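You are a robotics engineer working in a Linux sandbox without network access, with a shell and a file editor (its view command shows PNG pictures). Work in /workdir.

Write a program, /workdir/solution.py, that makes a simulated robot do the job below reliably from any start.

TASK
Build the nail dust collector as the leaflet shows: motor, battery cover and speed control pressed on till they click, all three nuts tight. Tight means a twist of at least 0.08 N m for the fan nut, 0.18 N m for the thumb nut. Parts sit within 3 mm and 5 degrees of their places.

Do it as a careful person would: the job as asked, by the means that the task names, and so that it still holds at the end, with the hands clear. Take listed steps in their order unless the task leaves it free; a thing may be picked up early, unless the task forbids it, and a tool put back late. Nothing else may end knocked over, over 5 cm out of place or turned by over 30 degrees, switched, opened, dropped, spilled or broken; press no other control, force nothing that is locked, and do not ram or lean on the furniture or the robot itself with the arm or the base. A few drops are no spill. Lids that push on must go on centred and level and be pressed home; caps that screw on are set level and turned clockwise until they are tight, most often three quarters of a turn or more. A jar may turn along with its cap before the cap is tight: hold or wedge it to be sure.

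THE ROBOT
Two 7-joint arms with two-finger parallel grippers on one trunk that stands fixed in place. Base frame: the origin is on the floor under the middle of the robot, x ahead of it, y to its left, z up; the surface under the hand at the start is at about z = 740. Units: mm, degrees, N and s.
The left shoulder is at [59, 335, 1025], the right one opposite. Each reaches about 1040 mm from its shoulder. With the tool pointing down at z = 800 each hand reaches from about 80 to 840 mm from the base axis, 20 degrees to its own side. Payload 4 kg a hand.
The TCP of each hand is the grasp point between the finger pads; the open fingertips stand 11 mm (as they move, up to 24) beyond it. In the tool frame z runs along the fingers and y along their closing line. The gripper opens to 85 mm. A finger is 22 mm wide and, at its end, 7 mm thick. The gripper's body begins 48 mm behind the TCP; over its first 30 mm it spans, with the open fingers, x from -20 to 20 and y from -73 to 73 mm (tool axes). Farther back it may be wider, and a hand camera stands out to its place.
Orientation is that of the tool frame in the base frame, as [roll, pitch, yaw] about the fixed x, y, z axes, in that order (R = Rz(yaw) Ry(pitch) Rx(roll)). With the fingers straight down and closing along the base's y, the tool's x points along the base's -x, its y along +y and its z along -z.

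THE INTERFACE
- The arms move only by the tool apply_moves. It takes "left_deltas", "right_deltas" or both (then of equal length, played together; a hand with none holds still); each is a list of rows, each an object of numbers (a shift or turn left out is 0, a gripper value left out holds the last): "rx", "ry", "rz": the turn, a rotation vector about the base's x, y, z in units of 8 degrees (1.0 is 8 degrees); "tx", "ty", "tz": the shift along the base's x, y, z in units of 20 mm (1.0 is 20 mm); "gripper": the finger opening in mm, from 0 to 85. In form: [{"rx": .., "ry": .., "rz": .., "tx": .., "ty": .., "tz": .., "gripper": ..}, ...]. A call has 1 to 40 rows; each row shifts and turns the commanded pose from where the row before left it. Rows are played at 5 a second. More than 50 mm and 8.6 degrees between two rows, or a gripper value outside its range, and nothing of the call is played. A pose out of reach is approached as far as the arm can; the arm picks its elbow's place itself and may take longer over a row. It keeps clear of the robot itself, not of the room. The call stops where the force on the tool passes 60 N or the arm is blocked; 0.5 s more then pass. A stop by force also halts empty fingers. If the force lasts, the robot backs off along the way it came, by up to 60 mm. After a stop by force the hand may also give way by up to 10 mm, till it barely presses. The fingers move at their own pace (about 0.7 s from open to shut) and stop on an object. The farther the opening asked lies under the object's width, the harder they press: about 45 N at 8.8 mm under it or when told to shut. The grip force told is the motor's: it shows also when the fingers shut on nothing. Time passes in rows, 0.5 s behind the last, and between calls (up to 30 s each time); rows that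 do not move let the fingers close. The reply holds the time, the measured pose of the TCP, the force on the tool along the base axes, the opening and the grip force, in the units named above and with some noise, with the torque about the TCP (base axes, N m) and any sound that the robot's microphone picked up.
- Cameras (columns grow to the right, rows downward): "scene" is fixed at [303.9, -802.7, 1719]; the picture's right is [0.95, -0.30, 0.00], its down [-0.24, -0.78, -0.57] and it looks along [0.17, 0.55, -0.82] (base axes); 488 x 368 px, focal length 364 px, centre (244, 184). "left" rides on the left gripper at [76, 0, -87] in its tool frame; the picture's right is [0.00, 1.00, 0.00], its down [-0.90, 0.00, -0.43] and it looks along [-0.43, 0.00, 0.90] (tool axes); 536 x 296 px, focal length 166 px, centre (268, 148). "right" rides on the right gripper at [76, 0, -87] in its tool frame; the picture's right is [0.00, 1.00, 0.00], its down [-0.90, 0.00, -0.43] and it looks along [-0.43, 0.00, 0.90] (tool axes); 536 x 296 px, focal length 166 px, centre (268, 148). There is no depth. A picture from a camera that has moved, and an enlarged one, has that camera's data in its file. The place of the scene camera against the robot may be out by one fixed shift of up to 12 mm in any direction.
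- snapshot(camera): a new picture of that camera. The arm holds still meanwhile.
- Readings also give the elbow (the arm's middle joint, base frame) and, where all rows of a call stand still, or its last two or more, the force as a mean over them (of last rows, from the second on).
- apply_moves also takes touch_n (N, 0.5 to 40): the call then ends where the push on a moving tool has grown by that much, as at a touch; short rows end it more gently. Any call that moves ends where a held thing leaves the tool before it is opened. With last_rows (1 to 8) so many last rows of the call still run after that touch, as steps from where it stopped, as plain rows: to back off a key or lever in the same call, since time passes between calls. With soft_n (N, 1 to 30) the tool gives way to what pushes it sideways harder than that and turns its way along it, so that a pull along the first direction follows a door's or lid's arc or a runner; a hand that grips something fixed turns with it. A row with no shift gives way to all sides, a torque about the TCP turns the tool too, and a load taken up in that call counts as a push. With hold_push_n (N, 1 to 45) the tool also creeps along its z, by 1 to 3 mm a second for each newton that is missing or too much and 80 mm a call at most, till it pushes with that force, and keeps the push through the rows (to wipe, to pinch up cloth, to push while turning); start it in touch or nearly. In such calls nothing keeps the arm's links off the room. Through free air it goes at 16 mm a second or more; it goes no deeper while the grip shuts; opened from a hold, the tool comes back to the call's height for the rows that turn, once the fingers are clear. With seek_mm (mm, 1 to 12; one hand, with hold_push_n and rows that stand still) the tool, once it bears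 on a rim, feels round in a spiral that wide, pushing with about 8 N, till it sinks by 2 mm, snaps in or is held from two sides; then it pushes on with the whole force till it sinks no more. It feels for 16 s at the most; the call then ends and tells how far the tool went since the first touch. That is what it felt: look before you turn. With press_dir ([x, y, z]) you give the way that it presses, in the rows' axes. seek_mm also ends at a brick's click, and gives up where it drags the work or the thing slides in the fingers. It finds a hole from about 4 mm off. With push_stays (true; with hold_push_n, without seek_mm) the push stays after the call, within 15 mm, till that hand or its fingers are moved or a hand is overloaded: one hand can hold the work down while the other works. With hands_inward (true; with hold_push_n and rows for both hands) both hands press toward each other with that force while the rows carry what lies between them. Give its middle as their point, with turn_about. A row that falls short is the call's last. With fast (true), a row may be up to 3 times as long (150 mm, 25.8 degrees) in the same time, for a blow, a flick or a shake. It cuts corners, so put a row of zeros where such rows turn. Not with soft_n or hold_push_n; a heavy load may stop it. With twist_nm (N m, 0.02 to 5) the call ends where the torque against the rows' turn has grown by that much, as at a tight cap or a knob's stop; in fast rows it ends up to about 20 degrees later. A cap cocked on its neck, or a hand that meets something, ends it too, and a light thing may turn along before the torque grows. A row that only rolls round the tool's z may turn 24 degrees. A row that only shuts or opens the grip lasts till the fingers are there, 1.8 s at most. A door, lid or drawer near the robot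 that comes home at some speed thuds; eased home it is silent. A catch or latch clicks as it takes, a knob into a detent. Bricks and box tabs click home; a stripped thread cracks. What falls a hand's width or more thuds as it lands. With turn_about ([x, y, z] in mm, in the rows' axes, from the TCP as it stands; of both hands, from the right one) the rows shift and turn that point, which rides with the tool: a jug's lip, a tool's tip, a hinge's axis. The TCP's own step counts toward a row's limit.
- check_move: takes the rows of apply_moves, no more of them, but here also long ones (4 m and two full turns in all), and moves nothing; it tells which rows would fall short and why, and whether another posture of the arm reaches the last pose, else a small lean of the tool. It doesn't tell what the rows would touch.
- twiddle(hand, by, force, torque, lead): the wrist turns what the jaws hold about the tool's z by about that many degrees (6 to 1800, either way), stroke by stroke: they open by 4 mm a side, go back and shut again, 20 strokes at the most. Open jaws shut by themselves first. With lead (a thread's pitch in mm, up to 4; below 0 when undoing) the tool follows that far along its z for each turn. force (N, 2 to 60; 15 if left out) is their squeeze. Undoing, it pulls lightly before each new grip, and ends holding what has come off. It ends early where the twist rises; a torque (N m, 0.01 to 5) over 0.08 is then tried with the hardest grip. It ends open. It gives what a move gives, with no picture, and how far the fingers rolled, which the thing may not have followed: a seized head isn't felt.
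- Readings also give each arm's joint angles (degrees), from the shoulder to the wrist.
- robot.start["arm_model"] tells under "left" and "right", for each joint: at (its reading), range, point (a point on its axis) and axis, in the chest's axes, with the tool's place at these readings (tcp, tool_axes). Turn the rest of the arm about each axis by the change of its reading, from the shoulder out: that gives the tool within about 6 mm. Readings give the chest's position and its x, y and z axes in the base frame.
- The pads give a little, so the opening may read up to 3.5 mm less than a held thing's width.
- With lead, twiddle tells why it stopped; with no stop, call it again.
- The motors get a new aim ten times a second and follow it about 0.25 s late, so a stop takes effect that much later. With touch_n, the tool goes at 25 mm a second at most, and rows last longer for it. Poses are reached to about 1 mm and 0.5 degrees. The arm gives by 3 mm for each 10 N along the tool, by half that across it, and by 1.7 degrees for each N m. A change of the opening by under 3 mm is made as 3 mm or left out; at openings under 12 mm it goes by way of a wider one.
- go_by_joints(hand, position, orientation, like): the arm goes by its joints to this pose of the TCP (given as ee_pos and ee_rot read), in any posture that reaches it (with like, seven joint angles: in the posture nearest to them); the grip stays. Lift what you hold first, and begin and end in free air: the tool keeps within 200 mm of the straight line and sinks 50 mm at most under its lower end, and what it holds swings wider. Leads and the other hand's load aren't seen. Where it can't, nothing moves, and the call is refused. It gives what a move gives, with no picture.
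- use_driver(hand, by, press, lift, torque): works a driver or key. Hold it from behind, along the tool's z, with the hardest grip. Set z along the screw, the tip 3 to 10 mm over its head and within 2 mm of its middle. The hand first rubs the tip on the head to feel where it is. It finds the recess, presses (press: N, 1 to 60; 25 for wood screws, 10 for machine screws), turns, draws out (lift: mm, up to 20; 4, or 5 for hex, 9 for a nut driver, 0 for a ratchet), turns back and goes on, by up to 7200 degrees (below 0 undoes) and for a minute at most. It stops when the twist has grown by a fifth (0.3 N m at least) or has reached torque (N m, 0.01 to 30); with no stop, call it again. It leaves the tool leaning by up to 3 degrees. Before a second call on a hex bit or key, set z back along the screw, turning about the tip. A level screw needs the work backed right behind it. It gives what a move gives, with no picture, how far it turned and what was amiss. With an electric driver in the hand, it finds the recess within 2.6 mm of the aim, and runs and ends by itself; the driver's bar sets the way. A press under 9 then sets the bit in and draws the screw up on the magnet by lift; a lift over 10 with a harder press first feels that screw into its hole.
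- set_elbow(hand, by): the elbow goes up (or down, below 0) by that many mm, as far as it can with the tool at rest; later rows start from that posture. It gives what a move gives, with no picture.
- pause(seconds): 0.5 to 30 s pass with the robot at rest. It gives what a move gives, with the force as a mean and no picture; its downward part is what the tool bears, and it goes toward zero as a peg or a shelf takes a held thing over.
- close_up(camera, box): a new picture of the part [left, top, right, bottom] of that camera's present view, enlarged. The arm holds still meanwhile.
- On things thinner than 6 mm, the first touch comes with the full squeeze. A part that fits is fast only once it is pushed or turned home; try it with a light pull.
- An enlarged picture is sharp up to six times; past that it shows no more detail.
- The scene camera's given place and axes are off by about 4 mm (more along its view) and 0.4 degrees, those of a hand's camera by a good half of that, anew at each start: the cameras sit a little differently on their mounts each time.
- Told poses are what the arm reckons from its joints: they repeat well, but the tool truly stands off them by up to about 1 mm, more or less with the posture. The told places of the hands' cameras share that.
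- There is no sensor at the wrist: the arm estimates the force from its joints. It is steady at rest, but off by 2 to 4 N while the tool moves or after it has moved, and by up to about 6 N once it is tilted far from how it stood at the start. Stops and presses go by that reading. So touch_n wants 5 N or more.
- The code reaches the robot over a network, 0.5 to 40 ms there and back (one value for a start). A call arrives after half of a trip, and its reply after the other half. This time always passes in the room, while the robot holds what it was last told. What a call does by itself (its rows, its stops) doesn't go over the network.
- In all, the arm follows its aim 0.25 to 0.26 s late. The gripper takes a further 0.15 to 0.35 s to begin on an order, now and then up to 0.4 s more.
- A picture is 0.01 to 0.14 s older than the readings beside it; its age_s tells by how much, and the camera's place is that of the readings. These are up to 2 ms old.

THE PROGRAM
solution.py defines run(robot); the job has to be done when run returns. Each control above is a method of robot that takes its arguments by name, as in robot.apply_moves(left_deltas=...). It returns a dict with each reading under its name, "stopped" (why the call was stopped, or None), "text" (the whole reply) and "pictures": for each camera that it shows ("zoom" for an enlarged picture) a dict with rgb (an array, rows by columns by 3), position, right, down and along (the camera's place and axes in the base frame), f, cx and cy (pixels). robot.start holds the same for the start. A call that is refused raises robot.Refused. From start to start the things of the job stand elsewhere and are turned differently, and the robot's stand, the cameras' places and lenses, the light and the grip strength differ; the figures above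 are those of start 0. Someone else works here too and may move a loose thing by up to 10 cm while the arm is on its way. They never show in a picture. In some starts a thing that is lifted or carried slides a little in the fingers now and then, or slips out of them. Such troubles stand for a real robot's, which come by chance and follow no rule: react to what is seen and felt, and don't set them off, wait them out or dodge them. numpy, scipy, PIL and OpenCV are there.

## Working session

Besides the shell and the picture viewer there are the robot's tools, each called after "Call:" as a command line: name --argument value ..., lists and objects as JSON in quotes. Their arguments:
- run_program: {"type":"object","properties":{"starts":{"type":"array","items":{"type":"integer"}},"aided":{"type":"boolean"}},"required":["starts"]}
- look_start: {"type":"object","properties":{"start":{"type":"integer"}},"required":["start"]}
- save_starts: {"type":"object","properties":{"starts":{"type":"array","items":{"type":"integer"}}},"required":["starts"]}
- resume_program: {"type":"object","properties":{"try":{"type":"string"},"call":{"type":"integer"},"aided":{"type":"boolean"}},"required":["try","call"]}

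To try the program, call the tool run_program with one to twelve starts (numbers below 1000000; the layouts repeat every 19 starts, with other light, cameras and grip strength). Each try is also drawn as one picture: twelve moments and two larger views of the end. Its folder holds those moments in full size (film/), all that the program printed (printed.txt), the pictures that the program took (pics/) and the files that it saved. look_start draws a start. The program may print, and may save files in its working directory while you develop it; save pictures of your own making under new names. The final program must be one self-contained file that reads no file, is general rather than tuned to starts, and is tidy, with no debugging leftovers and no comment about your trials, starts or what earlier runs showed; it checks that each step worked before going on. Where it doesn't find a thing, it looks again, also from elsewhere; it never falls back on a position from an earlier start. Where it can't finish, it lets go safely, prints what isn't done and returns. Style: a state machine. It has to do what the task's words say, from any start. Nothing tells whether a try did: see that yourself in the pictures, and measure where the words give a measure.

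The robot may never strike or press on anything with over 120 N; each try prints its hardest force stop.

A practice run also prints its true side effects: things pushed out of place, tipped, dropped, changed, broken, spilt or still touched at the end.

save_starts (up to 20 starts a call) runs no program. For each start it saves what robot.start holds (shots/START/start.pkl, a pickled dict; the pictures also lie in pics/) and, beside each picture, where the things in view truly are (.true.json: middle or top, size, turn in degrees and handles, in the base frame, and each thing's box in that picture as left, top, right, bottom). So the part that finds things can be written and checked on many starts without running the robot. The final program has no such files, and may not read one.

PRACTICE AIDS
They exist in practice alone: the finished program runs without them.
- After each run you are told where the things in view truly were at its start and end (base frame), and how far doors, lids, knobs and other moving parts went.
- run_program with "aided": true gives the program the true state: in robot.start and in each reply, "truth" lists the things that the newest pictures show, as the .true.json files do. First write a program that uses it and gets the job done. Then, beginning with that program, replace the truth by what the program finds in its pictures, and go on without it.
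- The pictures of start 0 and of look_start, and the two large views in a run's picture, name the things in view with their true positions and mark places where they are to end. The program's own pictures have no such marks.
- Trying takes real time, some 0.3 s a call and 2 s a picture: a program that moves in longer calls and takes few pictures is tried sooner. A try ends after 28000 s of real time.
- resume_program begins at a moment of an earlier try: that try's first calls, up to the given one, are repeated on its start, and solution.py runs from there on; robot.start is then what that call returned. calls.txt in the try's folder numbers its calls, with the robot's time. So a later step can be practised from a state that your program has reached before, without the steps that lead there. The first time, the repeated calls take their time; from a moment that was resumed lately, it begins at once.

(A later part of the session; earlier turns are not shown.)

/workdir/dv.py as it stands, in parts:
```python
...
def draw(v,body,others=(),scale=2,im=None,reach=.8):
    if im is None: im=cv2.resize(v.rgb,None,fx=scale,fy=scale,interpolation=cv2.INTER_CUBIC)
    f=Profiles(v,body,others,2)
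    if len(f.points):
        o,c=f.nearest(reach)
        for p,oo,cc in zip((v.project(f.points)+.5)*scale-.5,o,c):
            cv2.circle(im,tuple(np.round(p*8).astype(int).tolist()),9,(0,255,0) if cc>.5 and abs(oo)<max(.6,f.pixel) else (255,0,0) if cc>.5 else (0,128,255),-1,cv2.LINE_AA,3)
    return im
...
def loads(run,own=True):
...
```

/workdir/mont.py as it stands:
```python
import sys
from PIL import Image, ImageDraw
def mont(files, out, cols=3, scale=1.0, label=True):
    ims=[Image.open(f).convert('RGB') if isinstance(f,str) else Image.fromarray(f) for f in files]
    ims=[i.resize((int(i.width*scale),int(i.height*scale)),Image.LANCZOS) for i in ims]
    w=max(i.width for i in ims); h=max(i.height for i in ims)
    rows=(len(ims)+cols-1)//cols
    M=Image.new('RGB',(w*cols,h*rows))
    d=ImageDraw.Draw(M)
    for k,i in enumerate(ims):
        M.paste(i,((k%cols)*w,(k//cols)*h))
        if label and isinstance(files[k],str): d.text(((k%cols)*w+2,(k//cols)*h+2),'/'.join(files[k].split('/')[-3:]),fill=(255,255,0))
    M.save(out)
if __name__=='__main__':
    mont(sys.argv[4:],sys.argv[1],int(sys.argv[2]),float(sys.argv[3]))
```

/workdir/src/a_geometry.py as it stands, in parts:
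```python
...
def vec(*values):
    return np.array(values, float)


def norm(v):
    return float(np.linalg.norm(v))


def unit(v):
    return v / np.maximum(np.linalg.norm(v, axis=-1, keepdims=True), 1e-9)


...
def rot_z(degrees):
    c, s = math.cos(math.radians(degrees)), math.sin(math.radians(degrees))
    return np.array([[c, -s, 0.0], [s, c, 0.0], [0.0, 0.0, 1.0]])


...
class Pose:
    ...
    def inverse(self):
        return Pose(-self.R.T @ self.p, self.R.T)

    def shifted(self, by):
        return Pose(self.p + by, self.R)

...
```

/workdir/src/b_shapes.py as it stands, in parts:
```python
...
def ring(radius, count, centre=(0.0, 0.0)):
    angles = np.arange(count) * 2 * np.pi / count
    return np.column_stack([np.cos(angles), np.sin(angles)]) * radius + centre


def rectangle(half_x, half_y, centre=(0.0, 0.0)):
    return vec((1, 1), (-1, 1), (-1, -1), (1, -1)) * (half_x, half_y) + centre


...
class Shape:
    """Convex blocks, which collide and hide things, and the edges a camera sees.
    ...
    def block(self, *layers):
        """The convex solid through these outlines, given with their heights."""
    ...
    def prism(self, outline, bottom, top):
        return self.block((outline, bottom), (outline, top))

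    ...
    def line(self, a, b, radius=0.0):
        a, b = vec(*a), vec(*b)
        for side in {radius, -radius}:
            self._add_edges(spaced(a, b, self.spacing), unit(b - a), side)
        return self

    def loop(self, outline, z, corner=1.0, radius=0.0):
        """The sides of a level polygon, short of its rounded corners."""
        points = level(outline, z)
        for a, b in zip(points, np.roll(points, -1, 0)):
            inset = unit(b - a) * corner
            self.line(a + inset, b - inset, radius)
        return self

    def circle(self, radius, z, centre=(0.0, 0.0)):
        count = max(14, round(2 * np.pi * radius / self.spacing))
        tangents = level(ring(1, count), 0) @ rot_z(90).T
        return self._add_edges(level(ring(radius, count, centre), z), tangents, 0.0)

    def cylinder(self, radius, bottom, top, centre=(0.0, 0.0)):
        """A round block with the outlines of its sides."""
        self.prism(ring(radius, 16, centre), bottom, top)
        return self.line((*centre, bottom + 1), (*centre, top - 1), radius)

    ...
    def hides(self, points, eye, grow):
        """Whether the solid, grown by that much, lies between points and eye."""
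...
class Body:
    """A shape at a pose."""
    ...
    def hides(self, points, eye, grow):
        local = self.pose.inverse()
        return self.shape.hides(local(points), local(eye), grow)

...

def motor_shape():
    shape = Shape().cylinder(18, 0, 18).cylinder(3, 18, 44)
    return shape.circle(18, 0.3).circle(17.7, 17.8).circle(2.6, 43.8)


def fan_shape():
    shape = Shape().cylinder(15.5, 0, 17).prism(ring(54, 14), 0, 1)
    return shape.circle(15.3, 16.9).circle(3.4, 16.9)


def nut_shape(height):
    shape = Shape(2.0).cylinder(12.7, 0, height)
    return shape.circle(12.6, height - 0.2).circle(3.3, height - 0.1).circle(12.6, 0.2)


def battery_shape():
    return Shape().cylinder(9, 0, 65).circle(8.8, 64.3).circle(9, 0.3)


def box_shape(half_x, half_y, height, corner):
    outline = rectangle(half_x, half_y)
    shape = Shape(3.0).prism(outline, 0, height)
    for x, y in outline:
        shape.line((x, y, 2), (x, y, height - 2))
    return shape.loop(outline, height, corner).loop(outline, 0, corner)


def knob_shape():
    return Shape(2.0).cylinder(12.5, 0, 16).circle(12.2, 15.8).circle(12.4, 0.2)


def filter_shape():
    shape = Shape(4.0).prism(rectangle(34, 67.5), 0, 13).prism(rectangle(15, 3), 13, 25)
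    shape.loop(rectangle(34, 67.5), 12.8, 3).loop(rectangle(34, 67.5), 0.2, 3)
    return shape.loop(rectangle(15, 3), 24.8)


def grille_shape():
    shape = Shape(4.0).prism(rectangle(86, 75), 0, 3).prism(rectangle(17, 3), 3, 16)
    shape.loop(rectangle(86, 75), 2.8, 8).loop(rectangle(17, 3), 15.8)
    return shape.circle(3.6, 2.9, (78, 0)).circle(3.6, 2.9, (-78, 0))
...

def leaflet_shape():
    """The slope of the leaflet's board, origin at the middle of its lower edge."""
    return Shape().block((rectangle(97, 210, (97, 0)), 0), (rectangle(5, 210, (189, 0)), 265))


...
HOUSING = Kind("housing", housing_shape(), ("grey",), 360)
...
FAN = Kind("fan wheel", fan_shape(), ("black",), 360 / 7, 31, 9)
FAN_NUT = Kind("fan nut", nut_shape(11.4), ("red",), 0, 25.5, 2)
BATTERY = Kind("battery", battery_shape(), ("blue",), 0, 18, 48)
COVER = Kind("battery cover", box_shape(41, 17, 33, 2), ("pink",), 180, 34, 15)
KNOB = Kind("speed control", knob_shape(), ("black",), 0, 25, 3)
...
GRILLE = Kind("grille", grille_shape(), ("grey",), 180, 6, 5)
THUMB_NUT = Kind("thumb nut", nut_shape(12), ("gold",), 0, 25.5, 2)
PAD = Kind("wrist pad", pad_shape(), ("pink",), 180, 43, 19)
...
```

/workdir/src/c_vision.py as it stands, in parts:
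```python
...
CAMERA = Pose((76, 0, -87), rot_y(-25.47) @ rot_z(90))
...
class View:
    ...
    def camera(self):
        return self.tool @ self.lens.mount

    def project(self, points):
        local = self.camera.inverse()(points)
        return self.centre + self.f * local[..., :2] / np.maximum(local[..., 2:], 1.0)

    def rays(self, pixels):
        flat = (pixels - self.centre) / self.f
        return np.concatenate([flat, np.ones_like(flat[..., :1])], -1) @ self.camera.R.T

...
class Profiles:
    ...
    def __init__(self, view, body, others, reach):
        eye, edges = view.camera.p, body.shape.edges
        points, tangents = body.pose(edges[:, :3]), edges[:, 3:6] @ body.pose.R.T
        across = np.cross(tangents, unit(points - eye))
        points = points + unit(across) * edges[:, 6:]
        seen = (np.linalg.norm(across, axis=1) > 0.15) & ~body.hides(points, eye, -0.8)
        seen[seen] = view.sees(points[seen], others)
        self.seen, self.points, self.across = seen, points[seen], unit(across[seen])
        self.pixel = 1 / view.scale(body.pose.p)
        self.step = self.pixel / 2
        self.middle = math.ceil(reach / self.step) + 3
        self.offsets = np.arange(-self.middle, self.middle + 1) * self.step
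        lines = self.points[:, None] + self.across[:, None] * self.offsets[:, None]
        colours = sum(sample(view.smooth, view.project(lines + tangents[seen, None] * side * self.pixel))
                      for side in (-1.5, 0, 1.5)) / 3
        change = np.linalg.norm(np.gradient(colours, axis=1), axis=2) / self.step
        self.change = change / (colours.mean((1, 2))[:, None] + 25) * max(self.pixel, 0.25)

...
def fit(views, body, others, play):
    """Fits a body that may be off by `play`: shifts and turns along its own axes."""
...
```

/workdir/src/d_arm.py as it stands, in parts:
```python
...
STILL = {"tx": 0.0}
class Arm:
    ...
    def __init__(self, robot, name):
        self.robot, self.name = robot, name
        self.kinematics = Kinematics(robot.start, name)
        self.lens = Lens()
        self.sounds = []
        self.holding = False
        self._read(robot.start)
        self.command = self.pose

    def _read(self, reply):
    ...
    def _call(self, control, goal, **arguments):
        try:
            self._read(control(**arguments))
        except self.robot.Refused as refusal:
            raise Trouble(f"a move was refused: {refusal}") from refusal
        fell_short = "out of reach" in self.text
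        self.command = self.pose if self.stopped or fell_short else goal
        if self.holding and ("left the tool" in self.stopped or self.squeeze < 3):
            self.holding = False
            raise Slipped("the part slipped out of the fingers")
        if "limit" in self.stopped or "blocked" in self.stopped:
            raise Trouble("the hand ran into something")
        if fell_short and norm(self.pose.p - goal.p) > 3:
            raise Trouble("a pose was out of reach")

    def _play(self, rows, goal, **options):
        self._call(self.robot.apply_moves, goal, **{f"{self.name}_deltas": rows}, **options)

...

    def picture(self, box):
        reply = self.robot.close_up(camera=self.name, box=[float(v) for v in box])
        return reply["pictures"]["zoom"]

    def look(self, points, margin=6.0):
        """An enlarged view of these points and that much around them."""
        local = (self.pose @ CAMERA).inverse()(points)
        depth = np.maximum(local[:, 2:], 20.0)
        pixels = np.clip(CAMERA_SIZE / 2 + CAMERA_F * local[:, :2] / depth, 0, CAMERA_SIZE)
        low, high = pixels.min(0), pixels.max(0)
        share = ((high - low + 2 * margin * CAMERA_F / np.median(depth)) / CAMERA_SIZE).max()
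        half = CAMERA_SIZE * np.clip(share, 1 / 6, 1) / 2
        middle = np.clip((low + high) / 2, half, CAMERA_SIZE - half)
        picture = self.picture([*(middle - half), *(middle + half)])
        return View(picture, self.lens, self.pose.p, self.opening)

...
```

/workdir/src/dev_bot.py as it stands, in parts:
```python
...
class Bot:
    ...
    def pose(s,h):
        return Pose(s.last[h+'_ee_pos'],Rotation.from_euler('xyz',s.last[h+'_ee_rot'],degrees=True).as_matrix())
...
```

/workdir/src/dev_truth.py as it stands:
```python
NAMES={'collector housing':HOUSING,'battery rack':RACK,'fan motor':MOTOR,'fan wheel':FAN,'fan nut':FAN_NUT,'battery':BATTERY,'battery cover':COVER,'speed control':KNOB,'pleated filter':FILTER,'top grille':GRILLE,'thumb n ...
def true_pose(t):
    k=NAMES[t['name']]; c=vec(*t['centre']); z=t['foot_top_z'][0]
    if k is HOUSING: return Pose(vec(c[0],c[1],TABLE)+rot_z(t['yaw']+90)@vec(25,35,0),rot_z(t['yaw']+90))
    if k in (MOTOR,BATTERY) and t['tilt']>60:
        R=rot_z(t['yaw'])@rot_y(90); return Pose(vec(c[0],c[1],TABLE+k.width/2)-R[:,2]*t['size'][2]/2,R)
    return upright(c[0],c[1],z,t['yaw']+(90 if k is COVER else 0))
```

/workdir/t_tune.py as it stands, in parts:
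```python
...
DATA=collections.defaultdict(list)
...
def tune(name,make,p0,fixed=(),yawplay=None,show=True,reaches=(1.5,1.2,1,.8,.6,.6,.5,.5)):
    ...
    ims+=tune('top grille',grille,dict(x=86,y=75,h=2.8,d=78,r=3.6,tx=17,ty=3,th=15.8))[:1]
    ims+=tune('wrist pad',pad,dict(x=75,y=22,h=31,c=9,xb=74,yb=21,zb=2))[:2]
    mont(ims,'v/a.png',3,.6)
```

```bash
cd /workdir; cat > t_t3.py <<'E'
from t_tune import *
import matplotlib; matplotlib.use('Agg'); import matplotlib.pyplot as plt
fig,ax=plt.subplots(2,1,figsize=(11,10))
sh=Shape(4.0).prism(rectangle(60,8),10,12).loop(rectangle(75-22,.01),14,1,22)
for P,V,o,T in DATA['wrist pad']:
    for v in V:
        x=v.rgb.astype(np.float32); r=x/x.sum(2,keepdims=True)
        pink=cv2.GaussianBlur(r[...,2]-r[...,1],(0,0),.7); lo,hi=np.percentile(pink,[20,95]); 
        c=v.project(P(vec(0,0,25))); m=(pink>(lo+pink[int(c[1]),int(c[0])])/2).astype(np.uint8)
        n,lab=cv2.connectedComponents(m); m=(lab==lab[int(c[1]),int(c[0])]).astype(np.uint8)
        cnt=max(cv2.findContours(m,0,1)[0],key=len)[::25,0].astype(float)
        d=v.rays(cnt)@P.R; e=P.inverse()(v.camera.p)
        for di in d:
            q=e+di*(15-e[2])/di[2]
            a,b=e+di*(-5-e[2])/di[2],e+di*(40-e[2])/di[2]
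            if max(abs(a[0]),abs(b[0]))<55: s=np.sign(q[1]); ax[0].plot([a[1]*s,b[1]*s],[a[2],b[2]],lw=.3,c='k')
            elif max(abs(a[1]),abs(b[1]))<14: s=np.sign(q[0]); ax[1].plot([a[0]*s,b[0]*s],[a[2],b[2]],lw=.3,c='k')
ax[0].set_xlim(-5,45); ax[1].set_xlim(50,100)
for a in ax: a.set_aspect('equal'); a.grid(); a.set_ylim(-3,36)
plt.tight_layout(); plt.savefig('v/a.png',dpi=80)
def battery(r,h,rw,hw,zf):
    return Shape().cylinder(r,0,h).circle(r,h).circle(rw,hw).circle(r,zf)
sh=battery(9,63,7,63.9,.9); ims=[]
for i,j in ((2,1),(3,1)):
    P,V,o,T=DATA['battery'][i]; P=fit(V,Body(sh,P),o,(3,3,0,0,0,0)).pose
    ims+=[draw(V[j],Body(sh,P))[50:550,300:800]]
mont(['v/a.png','v/b.png']+ims,'v/c.png',2,1,False)
from PIL import Image
a=Image.open('v/a.png').convert('RGB'); b=Image.open('v/b.png').resize((1000,1000)); M=Image.new('RGB',(1900,1300)); M.paste(a,(0,0)); M.paste(b,(900,0)); M.paste(Image.fromarray(ims[0]),(0,800)); M.paste(Image.fromarray(ims[1]),(420,800)); M.save('v/c.png')
E
python3 t_t3.py
```

```text
Traceback (most recent call last):
  File "/workdir/t_t3.py", line 2, in <module>
    import matplotlib; matplotlib.use('Agg'); import matplotlib.pyplot as plt
    ^^^^^^^^^^^^^^^^^
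ModuleNotFoundError: No module named 'matplotlib'
```

```bash
cd /workdir; python3 - <<'E'
s=open('t_t3.py').read()
s=s.replace("import matplotlib; matplotlib.use('Agg'); import matplotlib.pyplot as plt\nfig,ax=plt.subplots(2,1,figsize=(11,10))","""G=np.full((800,900,3),255,np.uint8)
class Ax:
    def __init__(s,x0,y0):
        s.x0,s.y0=x0,y0
        for g in range(0,45,5): cv2.line(G,(0,y0-g*10),(900,y0-g*10),(255,200,200))
        for g in range(0,90,5): cv2.line(G,(g*10,y0),(g*10,y0-380),(255,200,200))
    def plot(s,x,z,**k): cv2.line(G,*[(int((a-s.x0)*80),int((s.y0-b*10)*8)) for a,b in zip(x,z)],(0,0,0),1,cv2.LINE_AA,3)
ax=[Ax(0,370),Ax(50,770)]""")
i=s.index('ax[0].set_xlim'); j=s.index('def battery')
s=s[:i]+"cv2.imwrite('v/a.png',G)\n"+s[j:]
open('t_t3.py','w').write(s)
E
python3 t_t3.py
```

```text
/workdir/t_t3.py:13: RuntimeWarning: invalid value encountered in divide
  x=v.rgb.astype(np.float32); r=x/x.sum(2,keepdims=True)
```

View /workdir/v/c.png

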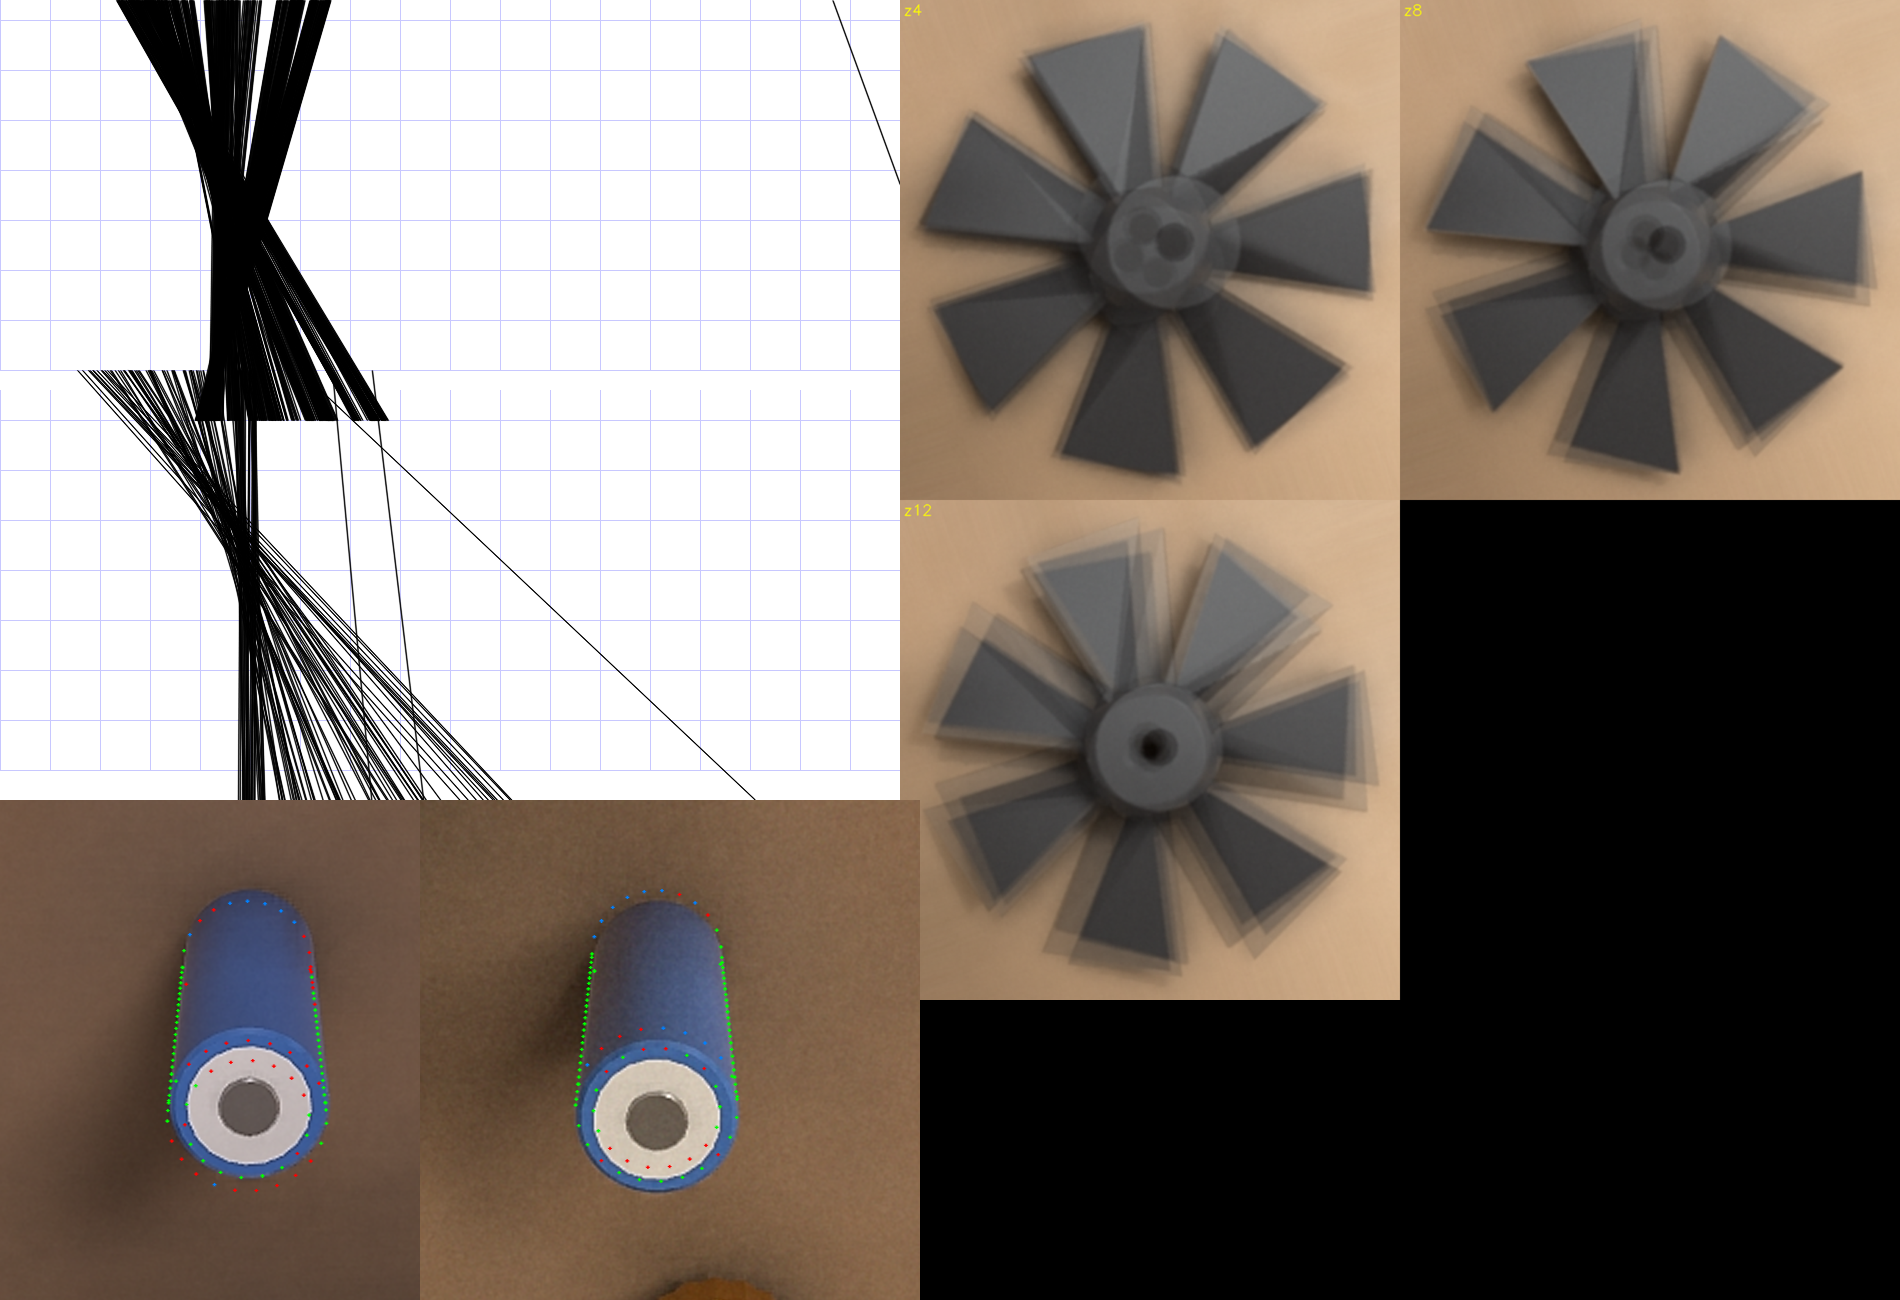

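```bash
cd /workdir; cat > t_t4.py <<'E'
from dv import *
for k in (8,9):
    S,L=loads(f'021_start{k}',False)
    for s in S:
        if 'battery'==s['tag'][5:] or s['tag']=='calib':
            v=s['v']; print(k,s['hand'],s['tag'],s['call'],np.array(s['pic']['position'])-v.camera.p,'tilt %.2f'%(180-v.tool.tilt),s['pic'].get('age_s'))
E
python3 t_t4.py | head -50; grep -n -A14 'battery' /dev/null; sed -n 20,45p runs/021_start9/log.txt | cut -c1-200
```

```text
8 left calib 4 [-0.93  0.11  0.4 ] tilt 0.35 0.018
8 left calib 6 [-1.29 -0.04  0.73] tilt 0.05 0.045
8 left calib 8 [-1.27 -0.61  0.67] tilt 0.17 0.015
8 right calib 79 [-0.81  0.61 -0.31] tilt 0.07 0.023
8 right calib 81 [-1.04  0.08 -0.15] tilt 0.04 0.027
8 right calib 83 [-0.42 -0.25 -0.52] tilt 0.10 0.041
8 right part battery 87 [-0.65  0.48 -0.15] tilt 0.26 0.031
8 right part battery 89 [-0.75  0.54 -0.18] tilt 0.32 0.016
8 right part battery 93 [-1.39  0.28 -0.19] tilt 0.16 0.023
8 right part battery 95 [-1.08  0.24 -0.47] tilt 0.02 0.025
8 right part battery 99 [-0.99 -0.43 -0.7 ] tilt 0.26 0.041
8 right part battery 101 [-0.54 -0.41 -0.51] tilt 0.34 0.02
8 right part battery 105 [-0.29  0.2  -0.33] tilt 0.36 0.015
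8 right part battery 107 [-0.53 -0.28 -0.53] tilt 0.23 0.041
9 left calib 4 [ 0.07 -1.23  0.28] tilt 0.16 0.114
9 left calib 6 [-0.26 -0.78  0.59] tilt 0.10 0.115
9 left calib 8 [-0.34 -1.37  0.52] tilt 0.11 0.109
9 left part battery 26 [ 0.24 -1.32  0.65] tilt 0.25 0.125
9 left part battery 28 [ 0.36 -1.14  0.34] tilt 0.18 0.121
9 left part battery 32 [-0.06 -0.82  0.66] tilt 0.18 0.102
9 left part battery 34 [ 0.18 -0.95  0.47] tilt 0.26 0.132
9 left part battery 38 [-0.43 -1.22  0.44] tilt 0.14 0.122
9 left part battery 40 [-0.58 -1.33  0.37] tilt 0.19 0.112
9 left part battery 44 [-0.36 -1.42  0.55] tilt 0.29 0.112
9 left part battery 46 [-0.3  -1.73  0.63] tilt 0.40 0.119
9 right calib 93 [-0.44 -0.47 -0.35] tilt 0.27 0.11
9 right calib 95 [-0.4  -1.07 -0.5 ] tilt 0.18 0.113
9 right calib 97 [ 0.08 -0.99 -0.36] tilt 0.18 0.131
  71.7    #29 l apply 2r d(0.0 0.0 -60.0 rz0)  -> [ 348.3 -131.9  864.8] yaw 167.1 ln 0.1 F [-0.3  0.2 -0.3] Mz 0.13 w 85.2/0   
  73.4    #30 l apply 4r d(0.0 0.0 0.0 rz90)  -> [ 347.6 -132.1  865.1] yaw -102.9 ln 0.3 F [-0.9  0.4 -0.4] Mz 0.24 w 85.2/0   
  74.1    #31 l apply 1r d(0.0 0.0 0.0 rz0)  -> [ 347.8 -132.   864.8] yaw -103.1 ln 0.2 F [-1.2  0.7 -0.6] Mz 0.21 w 85.2/0   
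  75.1    #33 l apply 2r d(0.0 0.0 60.0 rz0)  -> [ 347.5 -131.5  925.9] yaw -103.1 ln 0.3 F [ 0.6  0.5 -0.5] Mz 0.02 w 85.2/0   
  76.0    #35 l apply 2r d(0.0 0.0 -60.0 rz0)  -> [ 348.5 -132.   865. ] yaw -103.1 ln 0.2 F [-0.3  1.8 -0.1] Mz 0.09 w 85.2/0   
  78.2    #36 l apply 4r d(0.0 0.0 0.0 rz90)  -> [ 348.  -131.9  864.9] yaw -12.7 ln 0.1 F [ 0.1  1.8 -1.1] Mz 0.00 w 85.2/0   
  78.8    #37 l apply 1r d(0.0 0.0 0.0 rz-0)  -> [ 348.  -132.1  865.2] yaw -12.9 ln 0.1 F [-0.9  1.6 -1.4] Mz 0.04 w 85.2/0   
  79.9    #39 l apply 2r d(0.0 0.0 60.0 rz0)  -> [ 348.1 -131.7  925.2] yaw -12.9 ln 0.1 F [ 1.2  1.9 -1.1] Mz 0.03 w 85.2/0   
  80.9    #41 l apply 2r d(0.0 0.0 -60.0 rz0)  -> [ 348.3 -132.2  865. ] yaw -12.9 ln 0.1 F [0.1 2.  0.5] Mz 0.12 w 85.2/0   
  82.9    #42 l apply 4r d(0.0 0.0 0.0 rz90)  -> [ 348.  -131.8  864.9] yaw 76.9 ln 0.2 F [ 2.2  2.5 -0.7] Mz 0.06 w 85.2/0   
  83.6    #43 l apply 1r d(0.0 0.0 0.0 rz0)  -> [ 348.  -131.8  865.1] yaw 76.7 ln 0.2 F [ 2.2  2.3 -0.6] Mz 0.07 w 85.2/0   
  84.6    #45 l apply 2r d(0.0 0.0 60.0 rz0)  -> [ 347.9 -131.8  925.3] yaw 76.6 ln 0.3 F [1.5 2.2 0.5] Mz 0.08 w 85.2/0   
  85.5    #47 l apply 2r d(0.0 0.0 -60.0 rz0)  -> [ 348.2 -131.9  864.6] yaw 77.2 ln 0.0 F [ 0.3  2.4 -0.9] Mz 0.15 w 85.2/0   
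  86.6    #48 l apply 3r d(0.0 0.0 65.0 rz0)  -> [ 348.4 -131.9  930.4] yaw 77.2 ln 0.1 F [0.  1.9 0.3] Mz 0.14 w 85.2/0   
  98.6    #49 l go_by   -> [435.2  19.7 929.7] yaw -174.8 ln 0.1 F [ 1.7  1.4 -0.7] Mz 0.06 w 85.2/0 q[ 38  30  -2  88   1  62 134]  
  99.5    #50 l apply 2r d(0.0 0.0 -65.0 rz0)  -> [434.8  20.3 864.9] yaw -174.8 ln 0.1 F [ 0.8 -0.8 -0.4] Mz 0.08 w 85.2/0   
 100.2    #51 l apply 1r d(0.0 0.0 0.0 rz0)  -> [434.7  20.4 865.1] yaw -174.8 ln 0.1 F [ 1.  -0.5 -0.3] Mz 0.05 w 85.2/0   
 102.0    #53 l apply 4r d(0.0 0.0 0.0 rz90)  -> [434.6  19.7 865.4] yaw -84.4 ln 0.2 F [-0.1  0.4  1.6] Mz 0.03 w 85.2/0   
 102.7    #54 l apply 1r d(0.0 0.0 0.0 rz0)  -> [434.8  20.4 865.6] yaw -84.5 ln 0.2 F [0.2 0.7 1.6] Mz 0.13 w 85.2/0   
 104.7    #56 l apply 4r d(0.0 0.0 0.0 rz90)  -> [434.9  19.1 865.2] yaw 5.5 ln 0.0 F [ 1.6  1.6 -0.9] Mz 0.06 w 85.2/0   
 105.4    #57 l apply 1r d(0.0 0.0 0.0 rz-0)  -> [435.2  19.5 864.9] yaw 5.3 ln 0.1 F [ 1.1  1.4 -0.7] Mz 0.10 w 85.2/0   
 107.5    #59 l apply 4r d(0.0 0.0 0.0 rz90)  -> [435.1  20.1 865.1] yaw 95.5 ln 0.2 F [1.4 0.8 1.3] Mz -0.06 w 85.2/0   
 108.2    #60 l apply 1r d(0.0 0.0 0.0 rz0)  -> [435.6  20.1 864.7] yaw 95.4 ln 0.2 F [1.2 1.5 1. ] Mz 0.04 w 85.2/0   
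 109.3    #62 l apply 3r d(0.0 0.0 65.0 rz0)  -> [434.8  19.9 930.3] yaw 95.4 ln 0.1 F [-0.2  2.5 -0.3] Mz 0.09 w 85.2/0   
 120.8    #63 l go_by   -> [318.8 -14.8 930.2] yaw 171.7 ln 0.2 F [ 0.3  2.8 -0.8] Mz 0.06 w 85.2/0 q[ 52  24  -1  99   0  57 135]  
 122.1    #64 l apply 3r d(0.0 0.0 -95.0 rz0)  -> [318.6 -14.8 834.6] yaw 171.7 ln 0.2 F [-0.4  2.9 -0.4] Mz 0.21 w 85.2/0   
```

```bash
cd /workdir; cat > t_t2.py <<'E'
from t_tune import *
def pad(x,y,zs,cs,ze,ce,cb):
    s=Shape(4.0).block((rectangle(73,20),0),(rectangle(75,22),3),(rectangle(75,22),15),(rectangle(71,18),25),(rectangle(62,9),31))
    for a in (1,-1):
        s.line((-60,a*(y-cs),zs),(60,a*(y-cs),zs),cs).line((a*(x-ce),-10,ze),(a*(x-ce),10,ze),ce)
        s.line((-62,a*(y-cb),cb),(62,a*(y-cb),cb),cb).line((a*(x-cb),-10,cb),(a*(x-cb),10,cb),cb)
    return s
ims=[]
for n in DATA: DATA[n]=[(P,[v for v in V if v.tool.p[2]<900] if n!='collector housing' else V,o,T) for P,V,o,T in DATA[n]]
ims+=tune('wrist pad',pad,dict(x=75.03,y=22.07,zs=15,cs=20,ze=16,ce=15,cb=3))[:3]
ims+=tune('fan wheel',fan,dict(r=14.5,h=17,hole=4,ax=52.2,ay=14.3,az=9,bx=52.2,by=-14.3,bz=2,cy=6,cz=7,dy=-6,dz=3),yawplay=26,fixed=('ay',),reaches=(2,2,1.5,1.5,1,1,.8,.6,.6,.5))[:3]
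mont(ims,'v/a.png',3,.6)
E
python3 t_t2.py
```

```text
wrist pad {'x': 75.25, 'y': 22.24, 'zs': 15.06, 'cs': 23.44, 'ze': 14.56, 'ce': 22.81, 'cb': 2.96} mad 0.30
   single view err (tool) mean [ 0.01 -0.  ] sd [0.55 0.62] max [1.96 2.32] support 0.58 min 0.27 n 40  yaw-truth [-0.32  0.27 -0.28 -0.16 -0.34]
fan wheel {'r': 14.83, 'h': 16.76, 'hole': 4.28, 'ax': 52.6, 'ay': 14.3, 'az': 7.3, 'bx': 52.92, 'by': -16.2, 'bz': 0.92, 'cy': 6.2, 'cz': 7.01, 'dy': -8.68, 'dz': 0.45} mad 0.14
   single view err (tool) mean [-0.    0.01] sd [0.2  0.18] max [0.6 0.4] support 0.89 min 0.84 n 20  yaw-truth [5.01 5.31 4.95 5.47 5.74]
```

View /workdir/v/a.png

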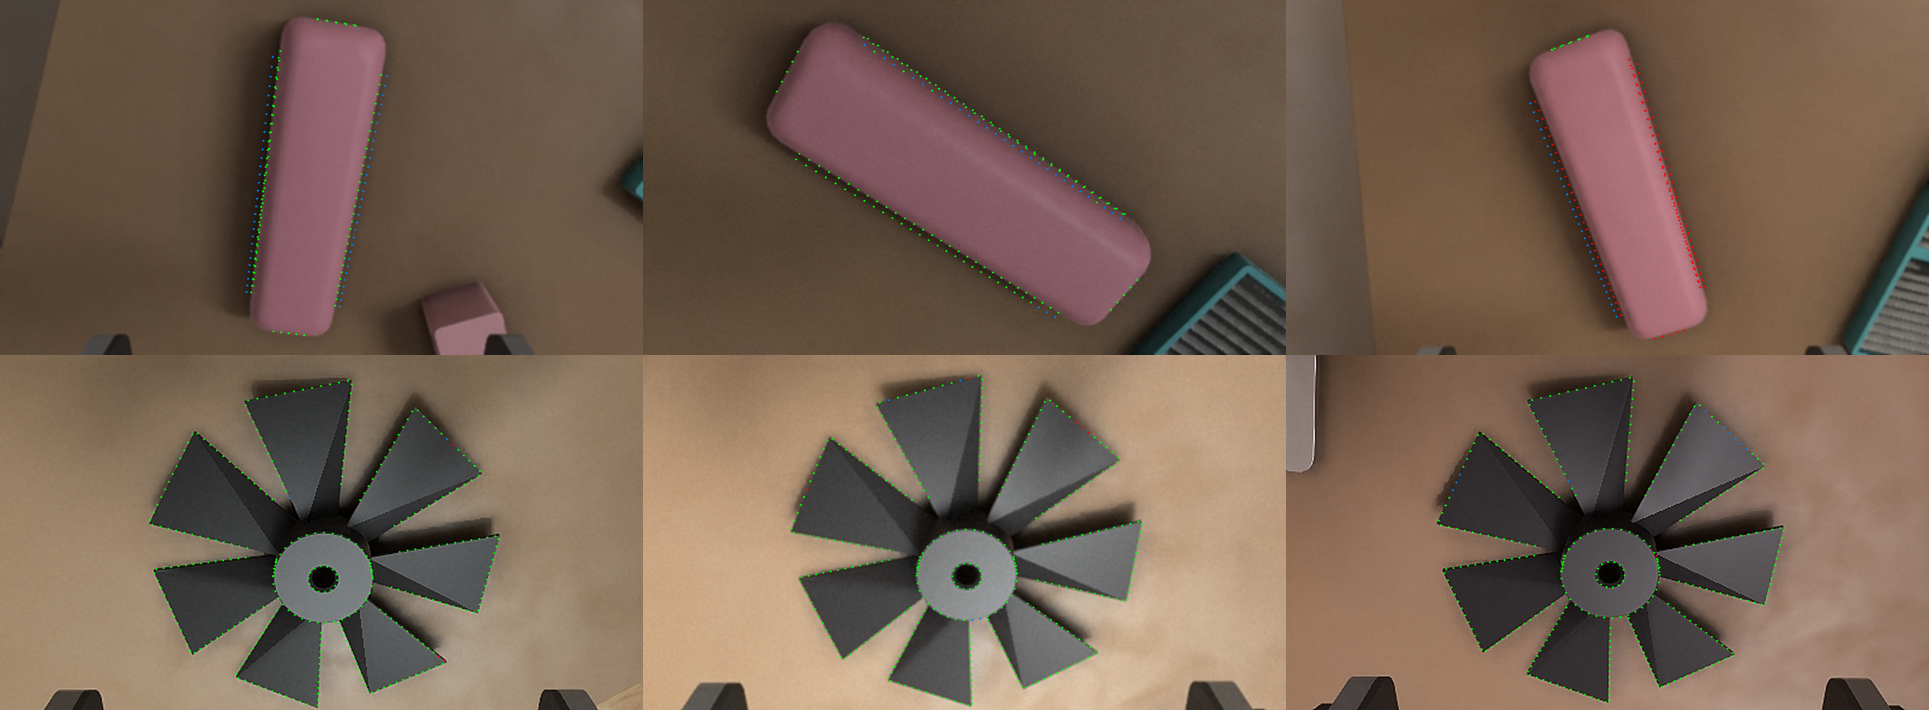

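```bash
cd /workdir; python3 - <<'E'
s=open('src/c_vision.py').read()
s=s.replace('''        points = points + unit(across) * edges[:, 6:]
        seen = (np.linalg.norm(across, axis=1) > 0.15) & ~body.hides(points, eye, -0.8)
''','''        beside = unit(across) * edges[:, 6:]
        points = points + beside
        seen = (np.linalg.norm(across, axis=1) > 0.15) & (beside @ body.pose.R[:, 2] > -0.5)
        seen &= ~body.hides(points, eye, -0.8)
''')
open('src/c_vision.py','w').write(s)
s=open('src/b_shapes.py').read()
i=s.index('def motor_shape'); j=s.index('def leaflet_shape')
s=s[:i]+'''def motor_shape():
    shape = Shape().cylinder(18, 0, 18).cylinder(2.8, 18, 43)
    return shape.circle(18, 1).circle(17.4, 18).circle(13.9, 18).circle(2.8, 42.6)


def fan_shape():
    shape = Shape().cylinder(14.8, 0, 16.8).prism(ring(55, 14), 0, 1)
    for blade in range(7):
        corners = vec((22, 6.2, 7), (52.6, 14.3, 7.3), (52.9, -16.2, 0.9), (22, -8.7, 0.5))
        corners = corners @ rot_z(blade * 360 / 7).T
        for a, b in zip(corners, corners[1:]):
            shape.line(a, b)
    return shape.circle(14.8, 16.8).circle(4.3, 16.8)


def nut_shape(height, foot_radius):
    shape = Shape(2.0).cylinder(12.5, 0, height)
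    return shape.circle(12.35, height).circle(3.5, height).circle(foot_radius, 0.2)


def battery_shape():
    return Shape().cylinder(9, 0, 64).circle(9, 63).circle(7, 63.9).circle(9, 0.9)


def box_shape(half_x, half_y, height):
    outline = rectangle(half_x, half_y)
    return Shape(3.0).prism(outline, 0, height).loop(outline, height, 4).loop(outline, 0, 4)


def knob_shape():
    return Shape(2.0).cylinder(12, 0, 16.4).circle(11.3, 16.4).circle(12, 0.2)


def filter_shape():
    frame, tab = rectangle(34, 67.5), rectangle(15.8, 3)
    shape = Shape(4.0).prism(frame, 0, 13.5).prism(tab, 13.5, 24.5)
    for side in (1, -1):
        shape.loop(rectangle(31, 30.7, (0, side * 33.7)), 13.5, 2)
    return shape.loop(frame, 13.5, 3).loop(frame, 0.2, 3).loop(tab, 24.5)


def grille_shape():
    plate, tab = rectangle(86, 75), rectangle(15.8, 3)
    shape = Shape(4.0).prism(plate, 0, 2.9).prism(tab, 2.9, 15.2).loop(plate, 2.9, 8).loop(tab, 15.2)
    return shape.circle(3.4, 2.9, (78, 0)).circle(3.4, 2.9, (-78, 0))


def pad_shape():
    shape = Shape(3.0).block((rectangle(75, 22), 0), (rectangle(75, 22), 15),
                             (rectangle(72, 19), 25), (rectangle(63, 10), 31))
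    shape.line((-62, 0, 15), (62, 0, 15), 22.2)
    for side in (1, -1):
        shape.line((side * 53, -10, 15), (side * 53, 10, 15), 22.2)
    return shape.loop(rectangle(75, 22), 1.5, 12)


def rack_shape():
    shape = box_shape(58, 20, 21.8)
    for x in (-38, 0, 38):
        shape.circle(10, 21.8, (x, 0))
    return shape


'''+s[j:]
s=s.replace('nut_shape(11.4)','nut_shape(11, 12.5)').replace('nut_shape(12)','nut_shape(11.6, 11.7)').replace('box_shape(41, 17, 33, 2)','box_shape(41, 17, 33)')
open('src/b_shapes.py','w').write(s)
s=open('src/d_arm.py').read()
s=s.replace('''        fell_short = "out of reach" in self.text
''','''        self.settled = False
        fell_short = "out of reach" in self.text
''').replace('''        self.holding = False
        self._read(robot.start)''','''        self.holding = False
        self.settled = True
        self._read(robot.start)''').replace('''    def picture(self, box):
''','''    def settle(self):
        """Lets the arm come to rest."""
        if not self.settled:
            self._play([STILL] * 3, self.command)
            self.settled = True

    def picture(self, box):
        self.settle()
''').replace('''        local = (self.pose @ CAMERA)''','''        self.settle()
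        local = (self.pose @ CAMERA)''')
open('src/d_arm.py','w').write(s)
E
cat > t_t2.py <<'E'
from t_tune import *
for n in DATA:
    k=NAMES[n]; E=[];sup=[]
    for P,V,o,T in DATA[n]:
        if k is not HOUSING: V=[v for v in V if v.tool.p[2]<900]
        if not V: continue
        pl=vec(5,5,0,0,0,26 if k is FAN else 0 if k.round else 4) if P.tilt<45 else vec(0,5,5,8,0,0)
        P=fit(V,Body(k.shape,P),o,pl).pose
        if k is FAN: pl[5]=4
        for v in V:
            f=fit([v],Body(k.shape,P.shifted(vec(2.5,-2,0))),o,pl); E.append((f.pose.p-P.p)@v.tool.R); sup.append(f.support)
            g=fit([v],Body(k.shape,P.shifted(vec(14,-17,0))),o,pl); sup.append(g.support)
    E=np.array(E); sup=np.array(sup).reshape(-1,2); print('%-18s'%n,'mean',E.mean(0)[:2],'sd',E.std(0)[:2],'max',abs(E).max(0)[:2],'support %.2f min %.2f; wrong %.2f max %.2f'%(sup[:,0].mean(),sup[:,0].min(),sup[:,1].mean(),sup[:,1].max()),len(E))
E
python3 t_t2.py
```

```text
collector housing  mean [ 0.06 -0.01] sd [0.12 0.11] max [0.37 0.35] support 0.83 min 0.63; wrong 0.40 max 0.50 30
top grille         mean [0.03 0.04] sd [0.15 0.17] max [0.31 0.31] support 0.90 min 0.85; wrong 0.38 max 0.54 16
thumb nut          mean [0.01 0.04] sd [0.2  0.21] max [0.42 0.58] support 0.83 min 0.71; wrong 0.10 max 0.18 28
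fan wheel          mean [0. 0.] sd [0.2  0.18] max [0.6 0.4] support 0.89 min 0.84; wrong 0.14 max 0.21 20
speed control      mean [-0.04  0.21] sd [0.31 0.22] max [0.7  0.72] support 0.82 min 0.72; wrong 0.11 max 0.16 20
fan motor          mean [0.1  0.01] sd [0.22 0.09] max [0.68 0.17] support 0.69 min 0.56; wrong 0.21 max 0.30 20
battery            mean [0.01 0.05] sd [0.33 0.11] max [0.93 0.27] support 0.85 min 0.75; wrong 0.22 max 0.38 24
pleated filter     mean [-0.11  0.12] sd [0.27 0.25] max [0.67 0.69] support 0.79 min 0.53; wrong 0.24 max 0.54 24
battery rack       mean [-0.04  0.15] sd [0.19 0.22] max [0.37 0.66] support 0.86 min 0.59; wrong 0.17 max 0.28 24
fan nut            mean [-0.02 -0.08] sd [0.23 0.08] max [0.42 0.22] support 0.84 min 0.79; wrong 0.10 max 0.19 16
wrist pad          mean [0.14 0.  ] sd [0.72 0.71] max [3.29 2.54] support 0.85 min 0.46; wrong 0.18 max 0.77 40
battery cover      mean [0.01 0.35] sd [0.11 0.26] max [0.18 0.84] support 0.87 min 0.79; wrong 0.10 max 0.26 8
```

```bash
cd /workdir
grep -v '^   q' runs/018_start2/log.txt | grep -E 'roll|grip|truth' | cut -c1-230 | tail -62
```

```text
grip 22 l t542/4 [490.5 162.7 851.1]  F 0.3 0.2 0.9 Mz 0.06 w 25.2 19.8
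roll 288 l t546/16 [490.2 162.9 849.9]  F -2.4 0.9 0.4 Mz 0.12 w 24.0 19.4
grip 33 l t547/17 [490.5 162.1 850. ]  F -0.2 -1.6 0.0 Mz 0.03 w 33.2 0.0
roll -288 l t552/21 [490.6 162.3 850.3]  F 0.5 -0.4 0.7 Mz 0.09 w 33.2 0.1
grip 22 l t553/23 [491.  162.8 850.2]  F 3.9 -0.4 0.8 Mz -0.06 w 25.6 19.7
roll 264 l t557/33 [490.8 163.3 849.9]  F -1.0 1.7 1.3 Mz 0.06 w 24.0 17.3
grip 33 l t558/36 [489.9 162.  849.1]  F -0.6 -1.1 2.1 Mz 0.11 w 33.2 0.1
roll -264 l t562/40 [490.7 162.6 850. ]  F 0.0 -1.0 0.7 Mz 0.08 w 33.2 0.0
grip 10 l t563/43 [490.7 162.9 850. ]  F -0.5 -1.3 -0.2 Mz 0.03 w 24.0 52.0
roll 24 l t565/48 [490.5 162.9 850. ]  F -1.5 -0.8 5.0 Mz 0.16 w 24.0 51.4
grip 33 l t566/51 [490.6 162.8 850. ]  F -0.2 -1.1 -0.2 Mz 0.11 w 32.8 0.0
grip 10 l t569/55 [490.5 162.9 850. ]  F -0.3 -1.0 0.0 Mz 0.11 w 24.0 51.1
roll 24 l t570/60 [490.4 162.9 850. ]  F -1.6 -2.0 5.8 Mz 0.11 w 24.0 51.6
grip 33 l t572/64 [490.4 162.8 850. ]  F -0.4 -1.8 1.0 Mz 0.03 w 32.8 0.2
grip 10 l t574/69 [490.4 162.9 850. ]  F -0.3 -1.6 1.1 Mz 0.04 w 24.0 52.0
roll 24 l t576/74 [490.3 163.  850. ]  F -1.3 -0.4 5.6 Mz 0.05 w 24.0 51.7
grip 33 l t577/77 [490.3 162.9 850.1]  F -0.4 -1.3 -0.6 Mz 0.06 w 32.8 0.0
grip 10 l t580/82 [490.  162.8 850. ]  F -2.0 0.0 0.3 Mz 0.12 w 24.0 51.5
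roll 24 l t581/86 [489.9 163.  849.9]  F -3.1 0.3 5.5 Mz 0.0 w 24.0 51.5
grip 33 l t583/89 [489.9 163.  849.9]  F 0.0 -2.2 1.4 Mz 0.08 w 32.8 0.0
grip 10 l t585/93 [489.6 163.1 850. ]  F -1.4 0.7 1.5 Mz 0.07 w 24.0 51.7
roll 24 l t586/98 [489.5 163.4 849.9]  F -3.4 0.7 5.9 Mz 0.06 w 24.0 52.5
grip 33 l t588/101 [489.6 163.4 849.9]  F 0.8 -0.5 1.6 Mz 0.05 w 32.8 0.1
grip 10 l t590/105 [490.2 163.4 850.3]  F -0.2 1.1 1.7 Mz 0.1 w 24.0 51.8
roll 24 l t592/109 [490.2 163.4 850.2]  F -1.2 2.1 4.4 Mz 0.07 w 24.0 52.0
grip 33 l t594/111 [490.2 163.3 850.3]  F 0.1 -0.8 1.4 Mz 0.02 w 32.8 0.1
grip 10 l t596/115 [491.  162.9 850.3]  F 2.3 0.3 0.8 Mz 0.05 w 24.0 51.9
roll 24 l t597/119 [490.8 162.7 850.2]  F 0.9 0.4 5.0 Mz 0.1 w 24.0 51.3
grip 33 l t599/122 [490.7 162.8 850.2]  F 0.6 -1.3 0.2 Mz 0.07 w 32.8 0.1
grip 10 l t601/125 [490.4 163.1 850.2]  F 1.4 0.6 0.8 Mz -0.02 w 24.0 51.8
roll 24 l t603/129 [490.3 163.  850.1]  F 0.1 1.9 5.2 Mz 0.12 w 24.0 51.5
grip 33 l t605/133 [490.3 163.  850.1]  F 0.7 -1.2 0.6 Mz 0.15 w 32.8 0.1
grip 10 l t607/138 [490.5 162.6 850.1]  F 0.2 -1.6 2.0 Mz 0.13 w 24.0 51.8
roll 24 l t609/142 [490.1 162.6 850. ]  F -0.8 -2.0 5.0 Mz 0.33 w 24.0 51.3
grip 33 l t610/146 [490.6 162.4 849.2]  F 1.7 -0.9 3.5 Mz 0.05 w 32.8 0.1
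grip 10 l t612/151 [489.  162.3 851. ]  F -1.4 -1.2 1.0 Mz 0.09 w 24.0 52.0
roll 24 l t614/156 [491.4 162.8 850.9]  F -1.9 -0.9 4.8 Mz 0.61 w 24.4 51.8
grip 33 l t615/164 [491.4 162.8 850.9]  F -0.7 -1.4 0.8 Mz 0.07 w 33.2 0.1
grip 10 l t617/168 [490.9 161.9 851.3]  F 2.1 -2.4 1.1 Mz 0.2 w 24.4 51.5
roll 24 l t619/173 [490.4 162.8 850.7]  F 0.1 -1.8 4.6 Mz 0.32 w 26.0 52.0
grip 33 l t621/178 [490.4 162.7 850.8]  F 0.8 -0.6 1.0 Mz 0.13 w 32.4 0.1
grip 10 l t623/184 [490.3 162.8 850.7]  F 0.5 -0.2 0.9 Mz 0.06 w 26.0 51.5
roll 24 l t625/190 [490.1 163.5 850.3]  F -2.3 0.8 5.4 Mz 0.87 w 24.4 51.9
grip 33 l t626/194 [490.2 163.5 850.4]  F 0.5 -1.5 1.8 Mz 0.15 w 33.2 0.2
grip 10 l t629/201 [490.3 163.4 851.3]  F -0.8 0.8 1.4 Mz 0.12 w 24.8 51.8
roll 24 l t630/207 [490.5 164.2 850.7]  F -1.5 2.4 5.0 Mz 0.18 w 26.0 51.8
grip 33 l t632/210 [490.5 164.2 850.7]  F -0.7 -1.3 1.0 Mz 0.02 w 33.6 0.1
grip 10 l t634/214 [490.3 164.2 851. ]  F 0.4 2.5 0.7 Mz 0.22 w 26.0 51.3
roll 24 l t636/218 [491.1 164.4 850.9]  F -0.1 2.8 4.0 Mz 0.75 w 24.8 51.5
grip 33 l t638/222 [491.1 164.3 850.9]  F 0.2 -0.8 0.6 Mz 0.12 w 33.6 0.1
```

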